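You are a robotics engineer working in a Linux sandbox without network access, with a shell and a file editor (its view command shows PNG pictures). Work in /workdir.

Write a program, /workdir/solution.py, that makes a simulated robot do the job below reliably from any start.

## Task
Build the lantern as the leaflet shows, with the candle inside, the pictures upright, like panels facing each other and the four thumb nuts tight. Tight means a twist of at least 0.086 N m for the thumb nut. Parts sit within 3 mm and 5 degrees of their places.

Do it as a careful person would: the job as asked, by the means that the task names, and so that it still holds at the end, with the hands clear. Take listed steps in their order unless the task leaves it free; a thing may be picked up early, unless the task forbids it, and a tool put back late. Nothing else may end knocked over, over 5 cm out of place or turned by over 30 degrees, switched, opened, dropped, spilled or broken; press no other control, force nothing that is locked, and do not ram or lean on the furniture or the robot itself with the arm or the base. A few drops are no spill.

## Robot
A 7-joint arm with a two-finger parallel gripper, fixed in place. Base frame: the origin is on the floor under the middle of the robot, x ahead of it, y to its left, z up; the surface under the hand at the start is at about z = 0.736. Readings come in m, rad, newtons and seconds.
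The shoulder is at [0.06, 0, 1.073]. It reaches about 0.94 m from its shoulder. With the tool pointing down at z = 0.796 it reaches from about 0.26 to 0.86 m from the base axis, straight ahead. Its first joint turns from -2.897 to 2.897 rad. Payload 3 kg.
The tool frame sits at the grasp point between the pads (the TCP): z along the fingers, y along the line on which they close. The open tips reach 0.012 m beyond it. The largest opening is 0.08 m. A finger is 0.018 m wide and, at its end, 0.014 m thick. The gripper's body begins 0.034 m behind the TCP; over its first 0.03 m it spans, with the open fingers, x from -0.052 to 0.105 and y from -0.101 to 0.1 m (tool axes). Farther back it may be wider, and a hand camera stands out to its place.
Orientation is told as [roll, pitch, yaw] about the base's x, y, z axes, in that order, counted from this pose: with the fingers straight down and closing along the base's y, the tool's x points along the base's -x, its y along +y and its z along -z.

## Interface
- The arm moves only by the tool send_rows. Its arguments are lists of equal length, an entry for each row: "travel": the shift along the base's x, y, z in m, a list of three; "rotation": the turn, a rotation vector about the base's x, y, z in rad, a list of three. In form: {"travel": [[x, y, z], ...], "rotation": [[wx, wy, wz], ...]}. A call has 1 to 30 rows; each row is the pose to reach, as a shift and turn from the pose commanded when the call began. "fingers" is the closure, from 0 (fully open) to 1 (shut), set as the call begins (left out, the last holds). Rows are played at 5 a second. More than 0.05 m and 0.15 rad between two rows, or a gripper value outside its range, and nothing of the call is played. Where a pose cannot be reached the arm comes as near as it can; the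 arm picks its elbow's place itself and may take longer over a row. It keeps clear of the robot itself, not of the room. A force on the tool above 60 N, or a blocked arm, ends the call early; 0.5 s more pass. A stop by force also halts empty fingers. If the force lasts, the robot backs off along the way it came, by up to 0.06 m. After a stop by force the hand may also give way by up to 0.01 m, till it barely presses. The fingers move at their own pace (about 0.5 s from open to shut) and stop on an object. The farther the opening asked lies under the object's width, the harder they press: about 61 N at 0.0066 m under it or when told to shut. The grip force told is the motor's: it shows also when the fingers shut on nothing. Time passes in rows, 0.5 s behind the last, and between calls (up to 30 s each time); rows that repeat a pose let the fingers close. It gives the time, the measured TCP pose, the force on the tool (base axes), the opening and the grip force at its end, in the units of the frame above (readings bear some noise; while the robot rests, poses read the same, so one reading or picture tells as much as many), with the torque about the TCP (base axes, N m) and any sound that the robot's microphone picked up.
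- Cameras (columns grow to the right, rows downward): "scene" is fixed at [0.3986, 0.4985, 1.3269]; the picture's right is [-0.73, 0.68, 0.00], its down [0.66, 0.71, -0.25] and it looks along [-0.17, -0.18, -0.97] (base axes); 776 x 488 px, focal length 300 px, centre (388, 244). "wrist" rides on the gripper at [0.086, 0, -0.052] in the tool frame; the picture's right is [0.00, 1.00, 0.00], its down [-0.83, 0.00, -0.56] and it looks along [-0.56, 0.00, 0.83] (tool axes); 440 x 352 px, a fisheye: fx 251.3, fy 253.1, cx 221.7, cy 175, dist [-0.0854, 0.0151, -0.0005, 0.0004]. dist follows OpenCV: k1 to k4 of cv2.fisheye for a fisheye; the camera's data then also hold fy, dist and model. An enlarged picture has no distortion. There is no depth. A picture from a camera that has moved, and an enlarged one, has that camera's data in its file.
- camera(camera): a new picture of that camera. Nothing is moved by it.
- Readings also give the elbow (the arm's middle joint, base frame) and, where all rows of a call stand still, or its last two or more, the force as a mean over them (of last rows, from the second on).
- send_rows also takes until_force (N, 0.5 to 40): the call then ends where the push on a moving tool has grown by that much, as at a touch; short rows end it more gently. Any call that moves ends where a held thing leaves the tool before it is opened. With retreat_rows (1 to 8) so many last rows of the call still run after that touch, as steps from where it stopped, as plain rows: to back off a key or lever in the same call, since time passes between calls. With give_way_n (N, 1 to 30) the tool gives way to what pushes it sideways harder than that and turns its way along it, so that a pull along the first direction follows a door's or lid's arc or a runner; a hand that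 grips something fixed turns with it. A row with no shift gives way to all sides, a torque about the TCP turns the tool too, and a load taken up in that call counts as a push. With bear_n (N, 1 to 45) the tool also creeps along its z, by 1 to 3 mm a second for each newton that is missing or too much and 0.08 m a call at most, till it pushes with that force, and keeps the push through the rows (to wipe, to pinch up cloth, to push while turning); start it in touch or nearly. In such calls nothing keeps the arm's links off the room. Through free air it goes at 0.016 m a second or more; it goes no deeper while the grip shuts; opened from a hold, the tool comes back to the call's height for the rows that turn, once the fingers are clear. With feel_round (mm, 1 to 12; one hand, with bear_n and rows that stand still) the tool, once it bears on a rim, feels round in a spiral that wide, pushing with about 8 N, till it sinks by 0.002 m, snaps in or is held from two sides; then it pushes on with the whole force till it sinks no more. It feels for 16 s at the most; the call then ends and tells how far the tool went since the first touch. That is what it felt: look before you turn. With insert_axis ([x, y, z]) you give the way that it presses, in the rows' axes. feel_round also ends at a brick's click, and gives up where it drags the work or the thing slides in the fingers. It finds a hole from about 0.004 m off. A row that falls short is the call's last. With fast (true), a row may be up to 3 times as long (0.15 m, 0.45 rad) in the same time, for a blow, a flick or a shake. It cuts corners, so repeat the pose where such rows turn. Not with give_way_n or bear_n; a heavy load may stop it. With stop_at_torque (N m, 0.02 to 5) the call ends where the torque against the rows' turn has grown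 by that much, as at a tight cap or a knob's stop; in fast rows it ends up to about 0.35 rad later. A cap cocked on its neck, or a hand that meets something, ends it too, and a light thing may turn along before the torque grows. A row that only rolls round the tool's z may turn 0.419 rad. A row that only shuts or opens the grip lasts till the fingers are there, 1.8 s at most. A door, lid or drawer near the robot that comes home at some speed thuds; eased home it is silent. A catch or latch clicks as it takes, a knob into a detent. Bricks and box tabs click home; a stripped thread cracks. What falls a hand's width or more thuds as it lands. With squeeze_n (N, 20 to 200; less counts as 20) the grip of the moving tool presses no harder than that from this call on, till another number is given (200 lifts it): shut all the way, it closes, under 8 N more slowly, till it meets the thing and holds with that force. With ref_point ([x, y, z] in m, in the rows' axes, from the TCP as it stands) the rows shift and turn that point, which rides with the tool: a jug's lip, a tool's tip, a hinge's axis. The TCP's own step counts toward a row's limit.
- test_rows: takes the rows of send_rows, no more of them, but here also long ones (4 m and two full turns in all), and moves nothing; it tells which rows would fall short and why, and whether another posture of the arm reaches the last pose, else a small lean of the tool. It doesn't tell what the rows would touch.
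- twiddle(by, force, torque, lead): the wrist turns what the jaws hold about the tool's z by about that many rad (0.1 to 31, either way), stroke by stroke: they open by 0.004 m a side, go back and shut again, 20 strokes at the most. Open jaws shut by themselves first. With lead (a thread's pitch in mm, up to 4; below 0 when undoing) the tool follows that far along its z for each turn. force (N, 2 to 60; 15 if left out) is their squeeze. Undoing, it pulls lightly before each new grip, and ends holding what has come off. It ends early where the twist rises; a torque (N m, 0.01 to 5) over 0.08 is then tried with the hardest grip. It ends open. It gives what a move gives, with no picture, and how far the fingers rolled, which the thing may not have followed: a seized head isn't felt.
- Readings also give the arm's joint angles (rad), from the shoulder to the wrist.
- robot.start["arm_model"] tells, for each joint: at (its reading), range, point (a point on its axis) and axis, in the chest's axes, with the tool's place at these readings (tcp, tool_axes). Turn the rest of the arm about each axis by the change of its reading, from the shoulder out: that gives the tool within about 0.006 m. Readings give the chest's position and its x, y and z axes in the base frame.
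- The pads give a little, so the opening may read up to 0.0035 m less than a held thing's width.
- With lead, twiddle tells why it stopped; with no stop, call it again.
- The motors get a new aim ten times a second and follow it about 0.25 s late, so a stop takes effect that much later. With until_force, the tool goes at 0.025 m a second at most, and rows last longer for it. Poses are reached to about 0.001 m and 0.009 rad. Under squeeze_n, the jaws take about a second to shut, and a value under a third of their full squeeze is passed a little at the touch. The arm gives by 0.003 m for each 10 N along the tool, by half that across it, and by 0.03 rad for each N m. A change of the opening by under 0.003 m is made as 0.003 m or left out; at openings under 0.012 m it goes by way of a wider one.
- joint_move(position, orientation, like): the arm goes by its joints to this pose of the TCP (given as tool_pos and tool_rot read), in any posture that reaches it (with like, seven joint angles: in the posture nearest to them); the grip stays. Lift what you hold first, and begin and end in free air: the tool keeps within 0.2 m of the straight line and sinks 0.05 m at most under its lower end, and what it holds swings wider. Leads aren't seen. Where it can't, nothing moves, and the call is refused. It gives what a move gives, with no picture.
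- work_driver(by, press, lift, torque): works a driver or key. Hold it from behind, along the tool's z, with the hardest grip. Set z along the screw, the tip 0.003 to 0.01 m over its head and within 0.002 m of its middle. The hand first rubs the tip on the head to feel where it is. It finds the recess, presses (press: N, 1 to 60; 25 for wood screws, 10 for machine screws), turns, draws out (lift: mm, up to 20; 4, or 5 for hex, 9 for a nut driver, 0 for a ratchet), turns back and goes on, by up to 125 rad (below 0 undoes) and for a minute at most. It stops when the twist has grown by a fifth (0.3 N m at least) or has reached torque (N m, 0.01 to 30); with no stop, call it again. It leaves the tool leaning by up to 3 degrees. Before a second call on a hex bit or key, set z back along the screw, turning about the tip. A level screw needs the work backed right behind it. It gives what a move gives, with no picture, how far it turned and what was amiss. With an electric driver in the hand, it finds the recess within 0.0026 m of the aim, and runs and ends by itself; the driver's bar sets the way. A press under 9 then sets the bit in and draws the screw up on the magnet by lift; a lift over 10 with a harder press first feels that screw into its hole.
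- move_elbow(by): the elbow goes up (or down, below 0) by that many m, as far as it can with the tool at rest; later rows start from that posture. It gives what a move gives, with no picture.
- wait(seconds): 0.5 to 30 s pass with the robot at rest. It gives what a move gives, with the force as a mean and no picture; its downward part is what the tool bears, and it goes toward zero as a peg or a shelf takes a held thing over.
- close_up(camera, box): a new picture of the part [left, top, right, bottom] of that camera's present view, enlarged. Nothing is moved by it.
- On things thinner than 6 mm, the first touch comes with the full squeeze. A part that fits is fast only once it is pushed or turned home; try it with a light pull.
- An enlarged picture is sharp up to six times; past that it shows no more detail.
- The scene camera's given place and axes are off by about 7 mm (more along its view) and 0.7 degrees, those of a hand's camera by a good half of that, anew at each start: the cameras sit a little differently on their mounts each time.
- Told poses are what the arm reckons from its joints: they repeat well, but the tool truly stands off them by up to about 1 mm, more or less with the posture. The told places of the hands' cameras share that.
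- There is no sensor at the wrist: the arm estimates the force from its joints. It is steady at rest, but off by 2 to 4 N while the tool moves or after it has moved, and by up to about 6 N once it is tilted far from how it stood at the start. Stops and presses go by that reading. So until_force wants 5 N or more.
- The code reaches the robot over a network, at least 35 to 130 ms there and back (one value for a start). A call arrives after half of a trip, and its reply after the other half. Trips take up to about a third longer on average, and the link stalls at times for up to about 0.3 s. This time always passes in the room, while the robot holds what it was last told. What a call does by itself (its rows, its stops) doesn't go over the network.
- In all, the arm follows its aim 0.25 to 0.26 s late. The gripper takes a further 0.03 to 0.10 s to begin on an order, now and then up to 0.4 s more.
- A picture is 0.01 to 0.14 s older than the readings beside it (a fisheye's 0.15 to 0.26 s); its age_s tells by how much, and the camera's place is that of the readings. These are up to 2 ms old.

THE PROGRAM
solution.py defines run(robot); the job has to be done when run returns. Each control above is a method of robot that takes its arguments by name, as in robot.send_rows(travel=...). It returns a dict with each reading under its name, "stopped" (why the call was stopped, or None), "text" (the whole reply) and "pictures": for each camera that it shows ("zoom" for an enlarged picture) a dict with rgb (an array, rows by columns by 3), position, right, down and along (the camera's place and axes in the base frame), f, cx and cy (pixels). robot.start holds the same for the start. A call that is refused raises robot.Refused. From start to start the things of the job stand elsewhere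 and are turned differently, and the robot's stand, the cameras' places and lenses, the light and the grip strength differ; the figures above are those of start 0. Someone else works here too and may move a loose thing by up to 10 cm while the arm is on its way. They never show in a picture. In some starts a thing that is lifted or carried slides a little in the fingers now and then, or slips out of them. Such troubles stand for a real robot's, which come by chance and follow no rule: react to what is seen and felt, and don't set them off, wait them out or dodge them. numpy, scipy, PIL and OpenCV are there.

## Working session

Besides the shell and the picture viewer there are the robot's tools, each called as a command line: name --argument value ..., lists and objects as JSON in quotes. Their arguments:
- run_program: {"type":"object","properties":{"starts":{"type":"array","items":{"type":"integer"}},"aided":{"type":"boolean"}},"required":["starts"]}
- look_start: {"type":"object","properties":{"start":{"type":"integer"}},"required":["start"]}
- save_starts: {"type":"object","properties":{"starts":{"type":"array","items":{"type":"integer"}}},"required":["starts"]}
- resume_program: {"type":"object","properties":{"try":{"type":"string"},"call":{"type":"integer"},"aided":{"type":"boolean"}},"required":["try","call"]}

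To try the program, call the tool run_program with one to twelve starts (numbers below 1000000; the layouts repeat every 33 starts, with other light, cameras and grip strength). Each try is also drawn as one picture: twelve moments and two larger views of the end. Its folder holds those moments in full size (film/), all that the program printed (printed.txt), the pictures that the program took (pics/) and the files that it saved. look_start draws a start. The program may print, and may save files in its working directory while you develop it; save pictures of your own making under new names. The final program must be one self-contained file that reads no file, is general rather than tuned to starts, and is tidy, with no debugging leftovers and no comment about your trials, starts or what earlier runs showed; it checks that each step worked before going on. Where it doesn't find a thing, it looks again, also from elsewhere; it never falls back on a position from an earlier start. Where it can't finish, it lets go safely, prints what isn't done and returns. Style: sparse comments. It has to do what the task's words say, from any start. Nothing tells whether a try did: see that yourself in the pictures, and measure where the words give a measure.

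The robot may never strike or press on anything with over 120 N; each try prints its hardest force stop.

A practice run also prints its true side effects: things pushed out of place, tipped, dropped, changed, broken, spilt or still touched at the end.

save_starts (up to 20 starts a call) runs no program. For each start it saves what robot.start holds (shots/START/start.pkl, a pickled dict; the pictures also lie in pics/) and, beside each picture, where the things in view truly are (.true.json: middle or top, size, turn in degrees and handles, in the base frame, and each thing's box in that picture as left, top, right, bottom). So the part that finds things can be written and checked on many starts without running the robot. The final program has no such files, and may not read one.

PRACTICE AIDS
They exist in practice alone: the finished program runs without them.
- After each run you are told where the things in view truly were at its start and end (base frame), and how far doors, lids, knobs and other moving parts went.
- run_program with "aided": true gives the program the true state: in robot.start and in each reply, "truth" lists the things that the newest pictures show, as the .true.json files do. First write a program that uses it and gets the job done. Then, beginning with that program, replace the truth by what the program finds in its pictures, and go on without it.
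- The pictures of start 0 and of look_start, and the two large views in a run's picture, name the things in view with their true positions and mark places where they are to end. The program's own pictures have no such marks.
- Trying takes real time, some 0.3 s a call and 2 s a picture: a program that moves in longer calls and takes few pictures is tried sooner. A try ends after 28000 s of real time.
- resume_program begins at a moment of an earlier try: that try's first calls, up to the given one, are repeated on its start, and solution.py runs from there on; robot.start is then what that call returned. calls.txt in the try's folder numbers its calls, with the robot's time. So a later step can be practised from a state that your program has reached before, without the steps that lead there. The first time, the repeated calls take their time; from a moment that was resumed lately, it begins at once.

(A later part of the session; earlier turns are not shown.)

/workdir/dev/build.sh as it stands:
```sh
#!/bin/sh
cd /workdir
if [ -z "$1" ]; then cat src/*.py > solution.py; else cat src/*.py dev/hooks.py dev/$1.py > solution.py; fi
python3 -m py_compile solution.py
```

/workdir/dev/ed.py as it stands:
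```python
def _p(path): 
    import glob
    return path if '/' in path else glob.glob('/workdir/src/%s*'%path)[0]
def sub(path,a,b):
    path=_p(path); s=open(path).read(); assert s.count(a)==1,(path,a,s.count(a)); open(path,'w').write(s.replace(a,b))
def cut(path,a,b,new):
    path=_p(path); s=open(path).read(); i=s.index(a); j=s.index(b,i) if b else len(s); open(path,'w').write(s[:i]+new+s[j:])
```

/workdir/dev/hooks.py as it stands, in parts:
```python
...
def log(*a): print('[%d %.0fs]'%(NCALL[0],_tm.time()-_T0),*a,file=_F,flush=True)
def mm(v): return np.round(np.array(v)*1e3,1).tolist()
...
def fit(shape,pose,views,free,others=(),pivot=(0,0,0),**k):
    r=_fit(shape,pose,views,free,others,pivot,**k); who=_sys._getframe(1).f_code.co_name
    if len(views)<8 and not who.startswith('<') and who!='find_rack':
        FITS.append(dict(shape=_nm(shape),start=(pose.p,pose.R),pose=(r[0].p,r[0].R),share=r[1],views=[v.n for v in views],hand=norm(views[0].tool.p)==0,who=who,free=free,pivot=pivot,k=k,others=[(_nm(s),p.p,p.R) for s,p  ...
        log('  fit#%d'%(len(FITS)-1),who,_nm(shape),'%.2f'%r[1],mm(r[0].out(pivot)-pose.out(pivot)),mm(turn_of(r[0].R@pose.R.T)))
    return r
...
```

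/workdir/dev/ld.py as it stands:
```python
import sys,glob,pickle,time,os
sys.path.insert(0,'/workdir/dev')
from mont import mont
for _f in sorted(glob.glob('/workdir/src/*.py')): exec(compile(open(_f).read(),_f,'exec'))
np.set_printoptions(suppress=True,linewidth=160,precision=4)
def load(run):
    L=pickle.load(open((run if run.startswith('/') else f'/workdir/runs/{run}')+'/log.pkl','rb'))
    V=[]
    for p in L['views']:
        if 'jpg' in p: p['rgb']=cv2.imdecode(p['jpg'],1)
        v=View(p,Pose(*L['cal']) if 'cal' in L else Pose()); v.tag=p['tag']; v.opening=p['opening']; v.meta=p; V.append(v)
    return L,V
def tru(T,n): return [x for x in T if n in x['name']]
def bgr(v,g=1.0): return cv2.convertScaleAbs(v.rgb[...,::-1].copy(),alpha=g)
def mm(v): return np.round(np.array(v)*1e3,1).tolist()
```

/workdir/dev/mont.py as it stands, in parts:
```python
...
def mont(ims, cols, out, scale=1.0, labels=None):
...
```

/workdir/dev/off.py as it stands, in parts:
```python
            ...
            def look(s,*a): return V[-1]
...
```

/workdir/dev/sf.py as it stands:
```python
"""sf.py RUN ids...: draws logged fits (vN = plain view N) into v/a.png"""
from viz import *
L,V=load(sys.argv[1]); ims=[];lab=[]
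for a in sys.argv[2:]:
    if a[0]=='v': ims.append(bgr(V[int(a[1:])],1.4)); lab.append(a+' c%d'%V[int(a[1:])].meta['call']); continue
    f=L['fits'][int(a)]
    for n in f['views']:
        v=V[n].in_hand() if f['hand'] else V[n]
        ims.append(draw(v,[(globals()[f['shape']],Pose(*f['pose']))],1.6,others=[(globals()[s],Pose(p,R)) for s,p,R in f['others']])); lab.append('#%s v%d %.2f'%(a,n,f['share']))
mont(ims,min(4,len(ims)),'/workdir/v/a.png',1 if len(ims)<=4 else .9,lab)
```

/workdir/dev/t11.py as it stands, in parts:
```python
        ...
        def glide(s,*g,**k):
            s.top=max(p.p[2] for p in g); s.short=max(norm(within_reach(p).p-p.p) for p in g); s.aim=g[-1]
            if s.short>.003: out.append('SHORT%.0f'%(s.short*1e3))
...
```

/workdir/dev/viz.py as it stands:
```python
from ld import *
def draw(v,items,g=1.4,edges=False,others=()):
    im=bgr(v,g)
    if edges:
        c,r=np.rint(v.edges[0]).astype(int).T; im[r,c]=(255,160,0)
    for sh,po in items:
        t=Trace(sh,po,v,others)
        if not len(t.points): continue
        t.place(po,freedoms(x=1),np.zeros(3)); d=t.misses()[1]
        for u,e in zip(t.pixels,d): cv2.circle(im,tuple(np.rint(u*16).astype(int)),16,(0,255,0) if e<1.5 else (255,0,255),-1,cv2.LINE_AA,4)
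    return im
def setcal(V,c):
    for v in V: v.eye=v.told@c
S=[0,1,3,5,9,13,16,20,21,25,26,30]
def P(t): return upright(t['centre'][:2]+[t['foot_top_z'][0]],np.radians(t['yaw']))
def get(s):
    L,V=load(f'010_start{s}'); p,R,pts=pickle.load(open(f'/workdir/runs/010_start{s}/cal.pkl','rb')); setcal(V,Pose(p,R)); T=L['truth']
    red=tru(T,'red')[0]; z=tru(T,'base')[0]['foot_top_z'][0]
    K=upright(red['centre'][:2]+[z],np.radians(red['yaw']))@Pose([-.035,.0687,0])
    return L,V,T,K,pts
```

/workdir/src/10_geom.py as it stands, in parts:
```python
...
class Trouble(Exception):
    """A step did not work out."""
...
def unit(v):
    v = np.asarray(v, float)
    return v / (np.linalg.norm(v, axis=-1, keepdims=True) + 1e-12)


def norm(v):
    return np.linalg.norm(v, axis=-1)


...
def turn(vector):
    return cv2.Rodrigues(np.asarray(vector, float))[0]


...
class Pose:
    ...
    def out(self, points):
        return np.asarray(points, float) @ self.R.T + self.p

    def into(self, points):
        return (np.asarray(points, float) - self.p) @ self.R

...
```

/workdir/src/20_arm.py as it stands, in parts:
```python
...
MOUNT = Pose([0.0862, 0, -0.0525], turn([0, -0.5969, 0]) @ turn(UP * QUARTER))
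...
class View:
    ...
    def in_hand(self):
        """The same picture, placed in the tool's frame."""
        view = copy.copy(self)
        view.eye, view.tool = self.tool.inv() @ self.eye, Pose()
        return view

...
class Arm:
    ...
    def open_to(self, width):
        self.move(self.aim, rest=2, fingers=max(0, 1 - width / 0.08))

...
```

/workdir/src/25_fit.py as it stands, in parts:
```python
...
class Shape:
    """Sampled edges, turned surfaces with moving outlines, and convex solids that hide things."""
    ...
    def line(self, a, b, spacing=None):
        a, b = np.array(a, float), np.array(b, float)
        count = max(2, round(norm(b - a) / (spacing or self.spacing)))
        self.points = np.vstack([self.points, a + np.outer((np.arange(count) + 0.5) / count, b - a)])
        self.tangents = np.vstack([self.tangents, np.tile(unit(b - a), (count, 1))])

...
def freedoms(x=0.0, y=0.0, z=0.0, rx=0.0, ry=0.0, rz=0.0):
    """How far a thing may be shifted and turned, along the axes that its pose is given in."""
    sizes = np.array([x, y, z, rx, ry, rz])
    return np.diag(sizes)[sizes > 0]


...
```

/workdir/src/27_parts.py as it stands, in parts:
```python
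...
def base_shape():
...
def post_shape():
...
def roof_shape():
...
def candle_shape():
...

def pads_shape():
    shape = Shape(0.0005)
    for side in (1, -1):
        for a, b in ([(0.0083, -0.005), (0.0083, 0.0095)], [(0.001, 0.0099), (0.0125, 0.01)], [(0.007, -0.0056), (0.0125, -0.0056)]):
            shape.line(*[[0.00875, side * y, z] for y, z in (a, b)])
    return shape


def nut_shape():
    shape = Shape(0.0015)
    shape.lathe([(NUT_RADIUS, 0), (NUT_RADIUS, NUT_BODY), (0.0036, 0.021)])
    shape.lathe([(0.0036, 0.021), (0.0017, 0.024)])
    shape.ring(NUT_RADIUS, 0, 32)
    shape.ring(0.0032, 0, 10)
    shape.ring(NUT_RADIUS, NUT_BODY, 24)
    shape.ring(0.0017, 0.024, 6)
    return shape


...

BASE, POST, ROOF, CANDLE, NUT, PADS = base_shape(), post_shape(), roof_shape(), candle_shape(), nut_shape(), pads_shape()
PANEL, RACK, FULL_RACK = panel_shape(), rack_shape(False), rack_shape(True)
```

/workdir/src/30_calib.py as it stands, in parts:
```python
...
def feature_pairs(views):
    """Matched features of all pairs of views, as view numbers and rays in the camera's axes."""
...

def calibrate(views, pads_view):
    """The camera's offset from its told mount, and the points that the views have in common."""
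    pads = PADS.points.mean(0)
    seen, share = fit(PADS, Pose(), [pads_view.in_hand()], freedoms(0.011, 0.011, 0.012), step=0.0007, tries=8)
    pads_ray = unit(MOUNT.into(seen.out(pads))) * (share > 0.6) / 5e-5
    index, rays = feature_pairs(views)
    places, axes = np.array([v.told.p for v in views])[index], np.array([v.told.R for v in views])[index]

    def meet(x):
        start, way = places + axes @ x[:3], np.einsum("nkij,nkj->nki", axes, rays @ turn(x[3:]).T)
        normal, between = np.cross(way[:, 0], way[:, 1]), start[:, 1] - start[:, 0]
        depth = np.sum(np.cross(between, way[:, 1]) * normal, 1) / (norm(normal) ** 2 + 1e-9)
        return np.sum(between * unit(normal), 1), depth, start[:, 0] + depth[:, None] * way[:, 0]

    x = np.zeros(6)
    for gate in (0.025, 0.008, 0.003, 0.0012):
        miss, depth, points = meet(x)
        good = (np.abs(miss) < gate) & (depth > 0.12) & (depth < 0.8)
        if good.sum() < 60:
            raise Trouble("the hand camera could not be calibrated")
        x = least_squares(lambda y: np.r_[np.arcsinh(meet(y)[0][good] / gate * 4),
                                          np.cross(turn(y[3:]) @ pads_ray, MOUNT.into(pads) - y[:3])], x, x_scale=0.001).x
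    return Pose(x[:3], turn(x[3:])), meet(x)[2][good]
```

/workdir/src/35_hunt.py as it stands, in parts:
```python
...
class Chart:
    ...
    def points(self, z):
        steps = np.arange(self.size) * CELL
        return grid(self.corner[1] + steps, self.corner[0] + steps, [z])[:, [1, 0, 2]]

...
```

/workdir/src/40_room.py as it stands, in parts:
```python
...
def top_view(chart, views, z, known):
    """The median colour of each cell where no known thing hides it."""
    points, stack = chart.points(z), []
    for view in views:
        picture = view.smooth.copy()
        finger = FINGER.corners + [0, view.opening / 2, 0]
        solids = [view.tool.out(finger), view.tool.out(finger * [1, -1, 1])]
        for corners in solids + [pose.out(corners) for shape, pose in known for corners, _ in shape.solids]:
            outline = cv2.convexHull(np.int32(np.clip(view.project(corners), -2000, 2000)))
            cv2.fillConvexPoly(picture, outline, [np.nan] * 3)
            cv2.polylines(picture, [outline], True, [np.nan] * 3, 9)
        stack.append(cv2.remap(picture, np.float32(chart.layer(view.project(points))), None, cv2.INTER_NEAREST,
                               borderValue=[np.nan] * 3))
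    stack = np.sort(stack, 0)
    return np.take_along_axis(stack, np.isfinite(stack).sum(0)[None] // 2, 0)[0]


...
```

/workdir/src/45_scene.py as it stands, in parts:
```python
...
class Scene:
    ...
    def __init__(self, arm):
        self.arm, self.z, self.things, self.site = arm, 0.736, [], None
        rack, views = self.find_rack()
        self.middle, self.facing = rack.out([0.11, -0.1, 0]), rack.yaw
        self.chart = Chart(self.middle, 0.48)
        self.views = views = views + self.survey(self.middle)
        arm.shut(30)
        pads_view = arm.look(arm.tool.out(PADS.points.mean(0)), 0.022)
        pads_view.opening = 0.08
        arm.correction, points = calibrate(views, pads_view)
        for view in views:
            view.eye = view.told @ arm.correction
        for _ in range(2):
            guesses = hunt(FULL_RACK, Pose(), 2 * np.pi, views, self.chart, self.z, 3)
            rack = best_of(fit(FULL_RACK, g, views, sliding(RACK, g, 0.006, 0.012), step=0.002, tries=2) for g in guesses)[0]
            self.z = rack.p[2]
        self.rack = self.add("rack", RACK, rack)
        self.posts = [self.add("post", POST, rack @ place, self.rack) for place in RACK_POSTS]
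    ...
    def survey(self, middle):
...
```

View /workdir/v/a.png

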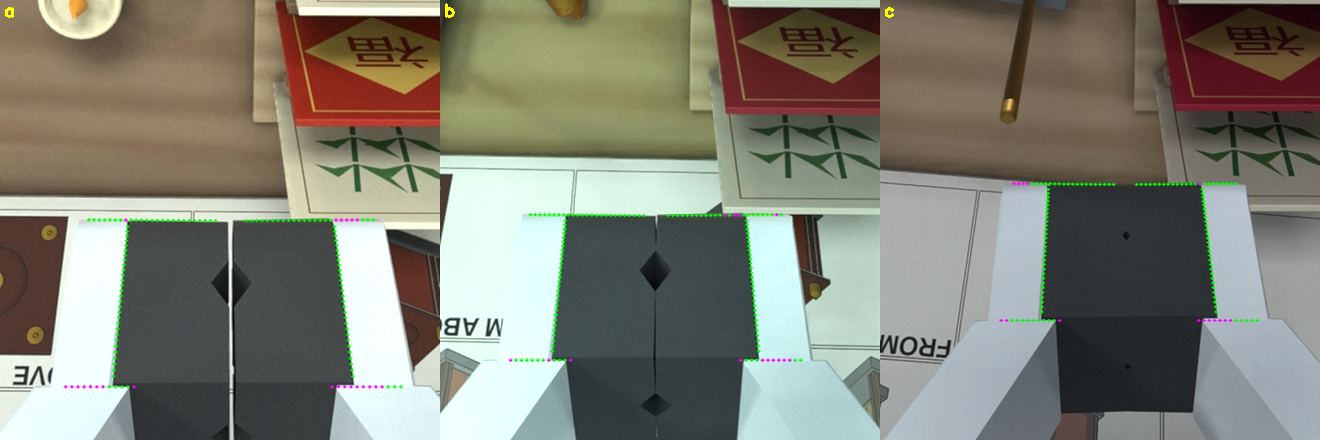

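```bash
cd /workdir; PYTHONPATH=dev python3 - <<'E'
from ed import *
cut('27',"def pads_shape","def nut_shape",'''def pads_shape(opening):
    shape = Shape(0.0005)
    edges = [(0.0095, -0.005), (0.0095, 0.0095)], [(0.001, 0.0099), (0.0135, 0.01)], [(0.001, -0.0054), (0.0135, -0.0054)]
    for side, ends in itertools.product((1, -1), edges):
        shape.line(*[[0.00875, side * (opening / 2 + y), z] for y, z in ends])
    return shape


''')
cut('27',"BASE, POST, ROOF, CANDLE, NUT, PADS","PANEL, RACK, FULL","BASE, POST, ROOF, CANDLE, NUT = base_shape(), post_shape(), roof_shape(), candle_shape(), nut_shape()\n")
cut('30',"def calibrate",None,'''def sight_pads(view, correction):
    """The middle of the finger pads in the tool's frame, and the weighted ray on which the camera sees it."""
    pads, view = pads_shape(view.opening), view.in_hand()
    view.eye, view.opening, middle = MOUNT @ correction, 0.08, pads.points.mean(0)
    seen, share = fit(pads, Pose(), [view], freedoms(0.003, 0.002, 0.004), step=0.0005, tries=8)
    return middle, unit(view.eye.into(seen.out(middle))) * (share > 0.6) / 5e-5


def calibrate(views, pads_view):
    """The camera's offset from its told mount, and the points that the views have in common."""
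    index, rays = feature_pairs(views)
    places, axes = np.array([v.told.p for v in views])[index], np.array([v.told.R for v in views])[index]

    def meet(x):
        start, way = places + axes @ x[:3], np.einsum("nkij,nkj->nki", axes, rays @ turn(x[3:]).T)
        normal, apart = np.cross(way[:, 0], way[:, 1]), start[:, 1] - start[:, 0]
        depth = np.sum(np.cross(apart, way[:, 1]) * normal, 1) / (norm(normal) ** 2 + 1e-9)
        return np.sum(apart * unit(normal), 1), depth, start[:, 0] + depth[:, None] * way[:, 0]

    x, pads, pads_ray = np.zeros(6), np.zeros(3), np.zeros(3)
    for gate in (0.025, 0.008, 0.003, 0.0015, 0.0012):
        miss, depth, _ = meet(x)
        good = (np.abs(miss) < gate) & (depth > 0.12) & (depth < 0.8)
        if good.sum() < 60:
            raise Trouble("the hand camera could not be calibrated")
        if gate < 0.0015:
            pads, pads_ray = sight_pads(pads_view, Pose(x[:3], turn(x[3:])))
        x = least_squares(lambda y: np.r_[np.arcsinh(meet(y)[0][good] / gate * 4),
                                          np.cross(turn(y[3:]) @ pads_ray, MOUNT.into(pads) - y[:3])], x, x_scale=0.001).x
    return Pose(x[:3], turn(x[3:])), meet(x)[2][good]


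''')
cut('45',"        self.views = views = views + self.survey","        for view in views:\n            view.eye",'''        self.views = views = views + self.survey(self.middle)
        arm.open_to(0.016)
        arm.glide(arm.aim)
        arm.correction, points = calibrate(views, arm.look(arm.tool.out([0.009, 0, 0.002]), 0.028))
''')
sub('dev/hooks.py',"'%.2f'%r[1],mm(r[0].out(pivot)","'%.2f'%r[1],mm(r[0].out(pivot)")
sub('dev/sf.py',"globals()[f['shape']]","(globals()[f['shape']] if f['shape'] else pads_shape(.016))")
E
dev/build.sh e0
```

```text
(no output)
```

run_program --starts '[5,26,21]' --aided true

```text
start 5: the program ran to its end; ended at 939 s after 623 calls; force stops 0; side effects: none; picture: runs/027_start5/film.png
truly, at the start (base frame, m): lantern base middle [0.649, 0.301, 0.811], turned 37.0 degrees; battery candle middle [0.457, 0.279, 0.763], turned 60.0 degrees; lantern roof middle [0.273, 0.362, 0.753], turned -43.0 degrees; grooved post middle [0.342, 0.474, 0.801], turned -39.0 degrees; red lantern panel middle [0.421, 0.408, 0.798], turned -39.0 degrees; grooved post middle [0.37, 0.509, 0.801], turned -39.0 degrees; cream lantern panel middle [0.449, 0.444, 0.798], turned -39.0 degrees; grooved post middle [0.398, 0.544, 0.801], turned -39.0 degrees; red lantern panel middle [0.477, 0.479, 0.798], turned -39.0 degrees; grooved post middle [0.426, 0.58, 0.801], turned -39.0 degrees; cream lantern panel middle [0.505, 0.514, 0.798], turned -39.0 degrees; thumb nut middle [0.535, 0.178, 0.739], turned -65.0 degrees; thumb nut middle [0.362, 0.276, 0.739], turned -45.0 degrees; thumb nut middle [0.573, 0.408, 0.739], turned 85.0 degrees; thumb nut middle [0.474, 0.171, 0.739], turned -91.0 degrees; tasting cup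 middle [0.069, 0.497, 0.749], turned -38.0 degrees
truly, at the end (base frame, m): lantern base middle [0.649, 0.302, 0.811], turned 37.0 degrees; battery candle middle [0.649, 0.302, 0.783], turned 128.0 degrees; lantern roof middle [0.273, 0.362, 0.753], turned -43.0 degrees; grooved post middle [0.722, 0.292, 0.813], turned 34.0 degrees; red lantern panel middle [0.691, 0.334, 0.814], turned 127.0 degrees; grooved post middle [0.659, 0.374, 0.813], turned 39.0 degrees; cream lantern panel middle [0.449, 0.443, 0.798], turned -39.0 degrees; grooved post middle [0.639, 0.229, 0.813], turned 37.0 degrees; red lantern panel middle [0.477, 0.479, 0.798], turned -39.0 degrees; grooved post middle [0.576, 0.312, 0.813], turned 127.0 degrees; cream lantern panel middle [0.505, 0.514, 0.798], turned -39.0 degrees; thumb nut middle [0.535, 0.178, 0.739], turned -65.0 degrees; thumb nut middle [0.362, 0.276, 0.739], turned -45.0 degrees; thumb nut middle [0.573, 0.408, 0.739], turned 85.0 degrees; thumb nut middle [0.474, 0.171, 0.739], turned -91.0 degrees; parts rack middle [0.437, 0.484, 0.747], turned -39.0 degrees
EXC Trouble('panels: a panel was not found')

start 26: the program ran to its end; ended at 1116 s after 715 calls; force stops 0; side effects: lantern candle is still touched; picture: runs/027_start26/film.png
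truly, at the start (base frame, m): lantern base middle [0.599, 0.592, 0.811], turned -146.0 degrees; battery candle middle [0.44, 0.694, 0.763], turned 68.0 degrees; lantern roof middle [0.307, 0.46, 0.753], turned 105.0 degrees; grooved post middle [0.22, 0.576, 0.801], turned 12.0 degrees; red lantern panel middle [0.321, 0.595, 0.798], turned 12.0 degrees; grooved post middle [0.211, 0.62, 0.801], turned 12.0 degrees; cream lantern panel middle [0.312, 0.639, 0.798], turned 12.0 degrees; grooved post middle [0.202, 0.664, 0.801], turned 12.0 degrees; red lantern panel middle [0.303, 0.683, 0.798], turned 12.0 degrees; grooved post middle [0.193, 0.708, 0.801], turned 12.0 degrees; cream lantern panel middle [0.294, 0.727, 0.798], turned 12.0 degrees; thumb nut middle [0.463, 0.624, 0.739], turned 7.0 degrees; thumb nut middle [0.474, 0.38, 0.739], turned 111.0 degrees; thumb nut middle [0.428, 0.413, 0.739], turned 15.0 degrees; thumb nut middle [0.47, 0.518, 0.739], turned -57.0 degrees; small pitcher middle [0.148, 0.47, 0.758], turned 11.0 degrees
truly, at the end (base frame, m): lantern base middle [0.532, 0.529, 0.811], turned -148.0 degrees; battery candle middle [0.329, 0.464, 1.08], turned -14.0 degrees; lantern roof middle [0.307, 0.46, 0.753], turned 105.0 degrees; grooved post middle [0.22, 0.576, 0.801], turned 12.0 degrees; red lantern panel middle [0.321, 0.595, 0.798], turned 12.0 degrees; grooved post middle [0.211, 0.62, 0.801], turned 12.0 degrees; thumb nut middle [0.387, 0.521, 0.739], turned -40.0 degrees; thumb nut middle [0.474, 0.38, 0.739], turned 111.0 degrees; thumb nut middle [0.428, 0.413, 0.739], turned 15.0 degrees; thumb nut middle [0.221, 0.404, 0.739], turned 95.0 degrees; small pitcher middle [0.148, 0.47, 0.758], turned 11.0 degrees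; clay teapot middle [0.133, 0.381, 0.753], turned 11.0 degrees; parts rack middle [0.273, 0.655, 0.747], turned 12.0 degrees; tea strainer middle [0.135, 0.554, 0.744], turned 11.0 degrees; tea caddy middle [0.056, 0.539, 0.758], turned 11.0 degrees; clay lid middle [0.072, 0.456, 0.743], turned 11.0 degrees
EXC Trouble('candle: a panel was not found')

start 21: the program ran to its end; ended at 1061 s after 787 calls; force stops 0; side effects: lantern candle is still touched; picture: runs/027_start21/film.png
truly, at the start (base frame, m): lantern base middle [0.574, -0.431, 0.812], turned -86.0 degrees; battery candle middle [0.438, -0.598, 0.764], turned 24.0 degrees; lantern roof middle [0.389, -0.272, 0.754], turned -80.0 degrees; grooved post middle [0.508, -0.187, 0.802], turned -78.0 degrees; red lantern panel middle [0.529, -0.288, 0.799], turned -78.0 degrees; grooved post middle [0.552, -0.177, 0.802], turned -78.0 degrees; cream lantern panel middle [0.573, -0.278, 0.799], turned -78.0 degrees; grooved post middle [0.596, -0.167, 0.802], turned -78.0 degrees; red lantern panel middle [0.617, -0.268, 0.799], turned -78.0 degrees; grooved post middle [0.64, -0.158, 0.802], turned -78.0 degrees; cream lantern panel middle [0.661, -0.259, 0.799], turned -78.0 degrees; thumb nut middle [0.319, -0.181, 0.74], turned 17.0 degrees; thumb nut middle [0.531, -0.583, 0.74], turned 166.0 degrees; thumb nut middle [0.588, -0.575, 0.74], turned 77.0 degrees; thumb nut middle [0.69, -0.543, 0.74], turned -79.0 degrees; parts rack middle [0.589, -0.238, 0.748], turned -78.0 degrees
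truly, at the end (base frame, m): lantern base middle [0.453, -0.466, 0.812], turned -83.0 degrees; battery candle middle [0.459, -0.462, 1.081], turned -35.0 degrees; lantern roof middle [0.389, -0.272, 0.754], turned -80.0 degrees; grooved post middle [0.508, -0.187, 0.802], turned -78.0 degrees; red lantern panel middle [0.529, -0.288, 0.799], turned -78.0 degrees; grooved post middle [0.552, -0.177, 0.802], turned -78.0 degrees; cream lantern panel middle [0.573, -0.278, 0.799], turned -78.0 degrees; grooved post middle [0.596, -0.167, 0.802], turned -78.0 degrees; red lantern panel middle [0.617, -0.268, 0.799], turned -78.0 degrees; grooved post middle [0.64, -0.158, 0.802], turned -78.0 degrees; cream lantern panel middle [0.661, -0.259, 0.799], turned -78.0 degrees; thumb nut middle [0.319, -0.181, 0.74], turned 17.0 degrees; thumb nut middle [0.588, -0.575, 0.74], turned 77.0 degrees; thumb nut middle [0.69, -0.543, 0.74], turned -79.0 degrees; parts rack middle [0.589, -0.238, 0.748], turned -78.0 degrees
EXC Trouble('candle: a panel was not found')
```

```bash
cd /workdir; grep -h -E "sight_pads|scene z|errors" runs/027_start*/log.txt | cut -c1-170; for s in 5 26 21; do echo == $s; grep -m1 -B9 -A14 TROUBLE runs/027_start$s/log.txt | cut -c1-170; done
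```

```text
[40 43s]   fit#0 sight_pads None 0.77 [0.4, 0.4, 0.6] [0.0, 0.0, 0.0]
[40 67s] scene z 0.7315 nuts 4 cal [-2.7, -2.1, -3.3] [5.5, 0.8, 6.9]
[40 67s] errors [1.2, 0.4, 0.6, 1.0, 0.5, 1.0, 1.2, 1.3, 1.0, 0.8, 1.2, 1.5, 1.2, 1.0, 1.7, 1.4]
[40 41s]   fit#0 sight_pads None 0.81 [-0.2, 0.2, 1.0] [0.0, 0.0, 0.0]
[40 69s] scene z 0.7304 nuts 4 cal [-0.8, -0.9, 9.9] [9.6, -2.0, 5.3]
[40 69s] errors [0.0, 0.6, 0.7, 0.8, 0.9, 0.7, 1.0, 0.9, 1.3, 1.1, 1.0, 1.4, 1.0, 0.7, 0.9, 0.7]
[40 41s]   fit#0 sight_pads None 0.81 [-0.8, 0.1, 1.7] [0.0, 0.0, 0.0]
[40 72s] scene z 0.7300 nuts 4 cal [1.3, -4.7, 0.7] [-1.1, -9.5, 4.1]
[40 72s] errors [0.0, 1.5, 1.3, 1.4, 0.6, 1.9, 0.9, 1.1, 1.0, 1.8, 1.5, 1.7, 1.8, 2.4, 1.6, 1.5]
== 5
[152 267s]   fit#32 sense_grip PANEL 0.92 [-0.4, -0.2, 0.0] [-2.9, -6.6, -3.7]
[152 267s]   fit#33 sense_grip PANEL 0.94 [0.0, -0.0, -0.0] [0.0, -0.0, -0.0]
[152 267s]   fit#34 sense_grip PANEL 0.92 [-0.0, -0.0, 0.0] [0.3, -0.1, 0.8]
[154 269s]   fit#35 measure_base BASE 0.85 [0.1, -0.1, -0.2] [0.1, -0.5, -1.3]
[155 269s]   fit#36 measure_grooves POST 0.94 [-0.1, 0.4, 0.0] [0.0, -0.0, 12.6]
[156 270s]   fit#37 measure_grooves POST 0.91 [0.1, 0.7, 0.0] [-0.0, 0.0, 4.4]
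[164 279s]     ALIGNED tool-axes [[0.1, -0.0, 0.1], [0.1, -0.3, 0.3]] [-1.2, 2.9, 3.5]
[165 287s]     LOWER False 1.9 [-0.3, 1.4, 3.5]
[169 291s]   fit#38 check PANEL 0.99 [1.9, -2.0, 1.4] [37.1, 26.6, -2.5]
[169 291s] TROUBLE install the panel does not sit right
[169 291s] recover
[170 291s] look_again
[170 291s] survey
[196 314s]     match rack 0.74 [0.3, -0.3, 0.0]
[196 314s]     match panel 0.70 [-3.4, 4.9, -0.1]
[196 314s]     match panel 0.77 [-0.6, -0.0, 0.0]
[196 314s]     match panel 0.66 [-0.3, -0.1, 0.0]
[196 314s]     match panel 0.74 [-0.5, 0.2, -0.0]
[196 314s]     match base 0.66 [-0.6, 1.1, 0.7]
[196 314s]     match roof 0.79 [0.0, -0.1, 0.0]
[196 314s]     match nut 0.62 [0.0, -0.1, 0.0]
[196 315s]     match nut 0.61 [0.0, -0.1, 0.0]
[196 315s]     match nut 0.62 [0.0, -0.1, 0.0]
[196 315s]     match nut 0.59 [-0.2, -0.1, 0.0]
== 26
[40 69s] bring_base
[40 69s] choose_site
[40 73s] make_room
[40 73s] move_one
[40 73s]   plan nut None
[40 73s]   plan nut None
[40 75s]   plan nut tilt 0.00/0.00 clear 0.008/0.014
[40 75s] take nut
[43 88s]   fit#1 take NUT 0.44 [-0.1, -1.3, 0.0] [-0.0, -0.0, -215.1]
[43 88s] TROUBLE take the nut is not where it was
[43 88s] recover
[44 88s] look_again
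[44 88s] survey
[70 112s]     match rack 0.67 [0.4, 0.2, 0.0]
[70 112s]     match post 0.79 [-0.6, -0.2, -0.1]
[70 112s]     match post 0.77 [-0.5, -0.2, -0.0]
[70 112s]     match post 0.73 [-0.4, -0.3, 0.0]
[70 112s]     match post 0.76 [-0.5, 0.0, 0.0]
[70 112s]     match panel 0.68 [-0.5, -0.4, -0.1]
[70 113s]     match panel 0.75 [-0.4, -0.6, 0.0]
[70 113s]     match panel 0.73 [-0.4, -0.4, -0.0]
[70 113s]     match panel 0.76 [-0.5, -0.4, -0.0]
[70 113s]     match base 0.84 [0.1, 0.0, -0.0]
[70 113s]     match roof 0.78 [0.1, 0.1, 0.0]
== 21
[124 221s]   fit#26 sense_grip CANDLE 0.78 [-0.6, 0.0, -0.1] [0.0, 0.0, 0.0]
[124 221s]   fit#27 sense_grip CANDLE 0.84 [0.6, 0.0, -0.1] [-0.0, -20.3, -0.0]
[124 221s]   fit#28 sense_grip CANDLE 0.79 [-0.0, -0.0, 0.0] [0.0, 0.0, 0.0]
[126 222s]   fit#29 measure_base BASE 0.88 [2.7, 3.5, -0.1] [-0.6, -0.8, -38.9]
[136 230s]     ALIGNED tool-axes [[-0.1, -0.3, 0.0]] [0.0, -1.1, 1.0]
[137 232s]     LOWER False 3.4 [-0.3, 0.9, 8.5]
[138 249s]     send_rows {'bear_n': 8, 'feel_round': 3, 'insert_axis': [0, 0, -1]} stop:  F [-8.1, -3.1, 8.6] T [0.11, 0.04, 0.21] w 0.0376 
[138 249s]     KEY the tool went since the first touch [0.0016, 0.0012, 0.0]
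[139 250s]     FELT [[-0.2, -2.1, 6.8]]
[142 253s] TROUBLE install the candle does not go in
[142 253s] recover
[143 254s] look_again candle
[143 254s] survey
[150 269s]     q [-1.564, 0.047, 1.136, 1.967, 0.063, 1.159, 1.492]
[154 276s]     q [-1.613, 0.59, 1.377, 1.73, -0.567, 1.267, -0.784]
[155 281s]     q [-1.506, 0.935, 1.499, 1.504, -0.969, 1.454, -2.805]
[159 285s]     q [-1.375, 0.977, 1.286, 1.098, -0.974, 1.531, -2.608]
[163 290s]     q [-1.972, 0.696, 1.405, 1.644, -0.799, 1.408, -1.56]
[167 294s]     q [-1.562, 0.52, 1.201, 1.653, -0.641, 1.585, -0.482]
[170 296s]     match rack 0.63 [0.1, -0.3, 0.0]
[170 296s]     match post 0.74 [-0.1, 0.5, -0.0]
[170 296s]     match post 0.69 [-0.1, 0.6, 0.0]
[170 296s]     match post 0.68 [0.0, 0.7, -0.0]
[170 296s]     match post 0.65 [0.1, 0.9, -0.0]
```

```bash
cd /workdir; cat > dev/lg.sh <<'E'
#!/bin/sh
# lg.sh RUN from to : compact log between calls
awk -v a=${2:-0} -v b=${3:-99999} '{c=substr($1,2)+0; if(c>=a&&c<=b)print}' /workdir/runs/$1/log.txt | grep -v -E " q \[|match [a-z]+ 0.[6-9]|move_one|\] survey|squeeze_n" | sed -E 's/ [0-9]+s\] +/] /; s/, / /g; s/-0.0 /0 /g; s/0\.0([] ])/0\1/g' | cut -c1-${W:-150}
E
chmod +x dev/lg.sh; dev/lg.sh 027_start5 128 152; dev/lg.sh 027_start5 197 290 | head -40; cd dev; python3 sf.py 027_start5 31 33 38; cp ../v/a.png ../v/b.png; python3 sf.py 027_start26 1;  cp ../v/a.png ../v/c.png; python3 sf.py 027_start21 25 27 29; python3 -c "
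import cv2,numpy as np
a,b,c=[cv2.imread('/workdir/v/%s.png'%c) for c in 'abc']
cv2.imwrite('/workdir/v/a.png',np.vstack([np.hstack([b,c]),a]))"
```

```text
[131] fit#26 sense_grip POST 0.96 [-0.5 0.2 0] [-3.0 1.2 2.6]
[131] fit#27 sense_grip POST 0.97 [0 0 0] [0 0 0]
[131] fit#28 sense_grip POST 0.93 [0.1 0 -0.1] [-0.2 -0.8 -1.1]
[133] fit#29 measure_base BASE 0.82 [0.4 -0.7 -1.1] [1.7 1.6 -0.2]
[135] ALIGNED tool-axes [[0 -0.2 0.4]] [0.9 2.4 -2.6]
[136] LOWER False 1.2 [0.2 0.8 3.6]
[140] fit#30 check POST 0.93 [-0.3 0.1 0.7] [-3.1 -4.1 5.5]
[140] install
[140] plan panel tilt 0.03/0.00 clear 0.008/0.022
[140] take panel
[144] fit#31 take PANEL 0.96 [0 -1.0 -0.1] [-3.3 -4.4 -1.8]
[147] LOWER False -0.5 [0.4 -0.3 0.7]
[152] fit#32 sense_grip PANEL 0.92 [-0.4 -0.2 0] [-2.9 -6.6 -3.7]
[152] fit#33 sense_grip PANEL 0.94 [0 0 -0] [0 0 -0]
[152] fit#34 sense_grip PANEL 0.92 [0 0 0] [0.3 -0.1 0.8]
[200] fit#39 take PANEL 0.99 [1.0 -1.6 -0.1] [30.1 32.9 -4.5]
[203] LOWER False 0 [0.3 -0.3 2.1]
[207] fit#40 sense_grip PANEL 0.86 [-0.3 0.2 3.2] [-3.0 -53.8 0.7]
[207] fit#41 sense_grip PANEL 0.89 [0.9 0 -1.1] [0 -5.0 0]
[207] fit#42 sense_grip PANEL 0.87 [0 0 -0] [0.3 0 0]
[209] fit#43 measure_base BASE 0.87 [0.5 -0.8 -0.5] [-0.4 -0.1 -0.4]
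[210] fit#44 measure_grooves POST 0.89 [0 -0.3 0] [0 0 38.5]
[211] fit#45 measure_grooves POST 0.91 [-0.1 -0.7 0] [0 0 -52.8]
[225] ALIGNED tool-axes [[-0.4 -0.2 0.3] [-0.4 0.1 0.2]] [2.5 -1.4 -4.0]
[226] LOWER False -0.4 [-0.1 0.1 2.5]
[230] fit#46 check PANEL 0.98 [-2.3 3.6 6.2] [48.6 44.4 -2.1]
[230] TROUBLE install the panel does not sit right
[230] recover
[231] look_again
[257] match panel 0.51 [-2.3 -0.4 0]
[257] find
[257] sight panel tilt 1.6 dz 0.000 [0.31 0.32 0.28 0.37 0.39 0.27]
[283] sight panel tilt 1.6 dz 0.000 [0.31 0.36 0.28 0.24 0.3]Traceback (most recent call last):
  File "<string>", line 4, in <module>
    cv2.imwrite('/workdir/v/a.png',np.vstack([np.hstack([b,c]),a]))
                                   ~~~~~~~~~^^^^^^^^^^^^^^^^^^^^^^
    return _nx.concatenate(arrs, 0, dtype=dtype, casting=casting)
           ~~~~~~~~~~~~~~~^^^^^^^^^^^^^^^^^^^^^^^^^^^^^^^^^^^^^^^
ValueError: all the input array dimensions except for the concatenation axis must match exactly, but along dimension 1, the array at index 0 has size 1760 and the array at index 1 has size 1584
```

View /workdir/v/a.png

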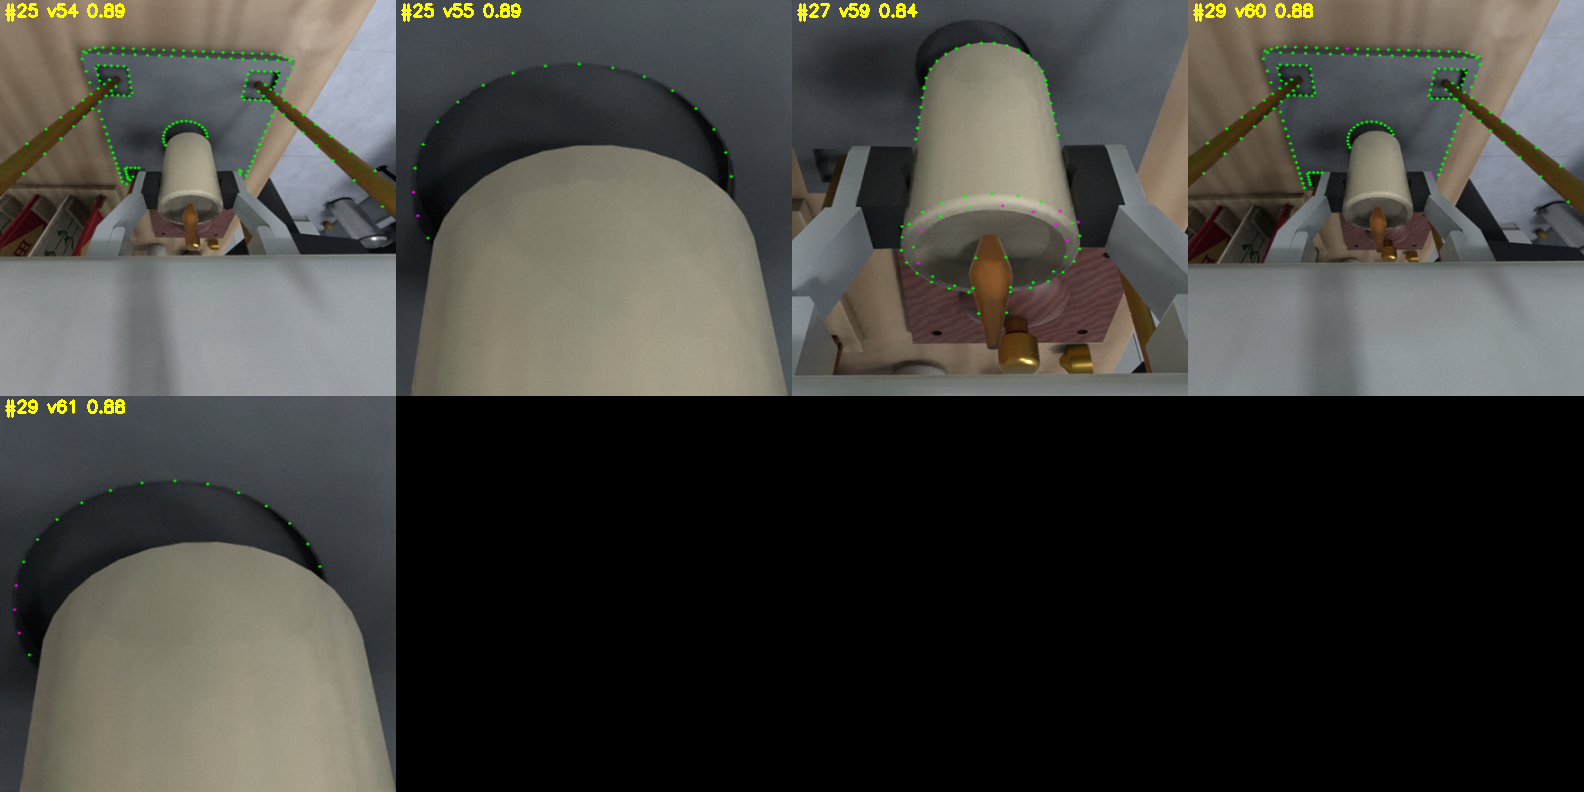

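```bash
cd /workdir/dev; cat > t17.py <<'E'
from viz import *
def show(run,i,start=False,k=0):
    L,V=load(run); f=L['fits'][i]; n=f['views'][k]; v=V[n].in_hand() if f['hand'] else V[n]
    return draw(v,[(globals()[f['shape']],Pose(*f['start' if start else 'pose']))],1.5,True,others=[(globals()[s],Pose(p,R)) for s,p,R in f['others']])
ims=[show('027_start26',1),show('027_start5',38),show('027_start5',1),show('027_start5',2,True)]
mont(ims,2,'/workdir/v/a.png',1.4,list('abcd'))
E
python3 t17.py; cd ..; grep -h -E "(take|sense_grip|check) (NUT|CANDLE)" runs/027_start*/log.txt | sed -E 's/ [0-9]+s\] +/] /; s/, / /g' | cut -c1-100 | head -50
```

```text
[43] fit#1 take NUT 0.73 [0.5 1.0 0.0] [-0.0 -0.0 3.9]
[50] fit#2 sense_grip NUT 0.35 [0.4 -0.9 -1.6] [0.0 0.0 0.0]
[50] fit#3 sense_grip NUT 0.81 [-4.2 1.2 3.4] [52.0 -74.6 299.8]
[50] fit#4 sense_grip NUT 0.67 [-0.1 -0.0 0.1] [0.0 0.0 0.0]
[81] fit#13 take CANDLE 0.62 [0.7 0.9 0.0] [0.0 0.0 0.0]
[88] fit#14 sense_grip CANDLE 0.77 [1.0 -0.3 -1.9] [0.0 0.0 0.0]
[88] fit#15 sense_grip CANDLE 0.82 [0.5 -0.0 -0.0] [0.0 -18.1 0.0]
[88] fit#16 sense_grip CANDLE 0.79 [0.0 -0.0 -0.0] [0.0 0.0 0.0]
[100] fit#18 sense_grip CANDLE 0.72 [-0.3 0.1 -0.0] [0.0 0.0 0.0]
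[100] fit#19 sense_grip CANDLE 0.82 [0.7 -0.0 -0.2] [0.0 -23.5 0.0]
[100] fit#20 sense_grip CANDLE 0.78 [0.0 -0.0 -0.0] [0.0 0.0 0.0]
[112] fit#22 sense_grip CANDLE 0.71 [0.0 -0.0 -0.2] [0.0 0.0 0.0]
[112] fit#23 sense_grip CANDLE 0.82 [0.7 -0.0 -0.2] [0.0 -21.9 -0.0]
[112] fit#24 sense_grip CANDLE 0.78 [0.0 0.0 -0.0] [0.0 0.0 0.0]
[124] fit#26 sense_grip CANDLE 0.78 [-0.6 0.0 -0.1] [0.0 0.0 0.0]
[124] fit#27 sense_grip CANDLE 0.84 [0.6 0.0 -0.1] [-0.0 -20.3 -0.0]
[124] fit#28 sense_grip CANDLE 0.79 [-0.0 -0.0 0.0] [0.0 0.0 0.0]
[43] fit#1 take NUT 0.44 [-0.1 -1.3 0.0] [-0.0 -0.0 -215.1]
[73] fit#2 take NUT 0.75 [-0.8 -0.3 0.0] [0.0 0.0 7.0]
[81] fit#3 sense_grip NUT 0.49 [-4.3 0.8 0.1] [0.0 0.0 0.0]
[81] fit#4 sense_grip NUT 0.63 [4.6 0.3 0.0] [533.3 -213.6 217.0]
[81] fit#5 sense_grip NUT 0.59 [-0.6 0.1 0.5] [0.0 0.0 0.0]
[91] fit#6 take NUT 0.69 [-1.0 0.1 0.0] [-0.0 0.0 9.6]
[98] fit#7 sense_grip NUT 0.61 [-1.3 0.2 -0.1] [0.0 0.0 0.0]
[98] fit#8 sense_grip NUT 0.81 [-0.4 0.5 0.6] [107.7 -44.8 7.2]
[98] fit#9 sense_grip NUT 0.70 [-0.2 -0.0 0.1] [0.0 0.0 0.0]
[125] fit#18 take CANDLE 0.62 [-1.6 -0.5 0.0] [0.0 0.0 0.0]
[132] fit#19 sense_grip CANDLE 0.73 [1.1 -0.2 -1.9] [0.0 0.0 0.0]
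[132] fit#20 sense_grip CANDLE 0.77 [0.2 0.0 0.0] [-0.0 -9.0 0.0]
[132] fit#21 sense_grip CANDLE 0.72 [0.0 0.0 0.0] [0.0 0.0 0.0]
[144] fit#23 sense_grip CANDLE 0.71 [-0.5 0.0 0.2] [0.0 0.0 0.0]
[144] fit#24 sense_grip CANDLE 0.77 [0.3 -0.0 -0.3] [-0.0 -9.6 -0.0]
[144] fit#25 sense_grip CANDLE 0.72 [0.0 0.0 -0.0] [0.0 0.0 0.0]
[162] fit#27 sense_grip CANDLE 0.71 [0.0 0.0 -0.1] [0.0 0.0 0.0]
[162] fit#28 sense_grip CANDLE 0.77 [0.1 -0.0 -0.1] [-0.0 -4.3 0.0]
[162] fit#29 sense_grip CANDLE 0.74 [0.1 -0.0 -0.1] [0.0 0.0 0.0]
[178] fit#31 sense_grip CANDLE 0.72 [0.1 0.0 -0.2] [0.0 0.0 0.0]
[178] fit#32 sense_grip CANDLE 0.77 [0.1 -0.0 -0.1] [0.0 -3.7 -0.0]
[178] fit#33 sense_grip CANDLE 0.73 [-0.0 0.0 0.0] [0.0 0.0 0.0]
[43] fit#1 take CANDLE 0.64 [0.4 -0.2 0.0] [0.0 0.0 0.0]
[50] fit#2 sense_grip CANDLE 0.80 [1.0 0.4 -2.0] [0.0 0.0 0.0]
[50] fit#3 sense_grip CANDLE 0.83 [0.6 0.0 0.0] [-0.0 -20.6 -0.0]
[50] fit#4 sense_grip CANDLE 0.79 [0.0 0.0 -0.0] [0.0 0.0 0.0]
[63] fit#6 check CANDLE 0.82 [0.2 0.6 2.0] [0.0 0.0 0.0]
```

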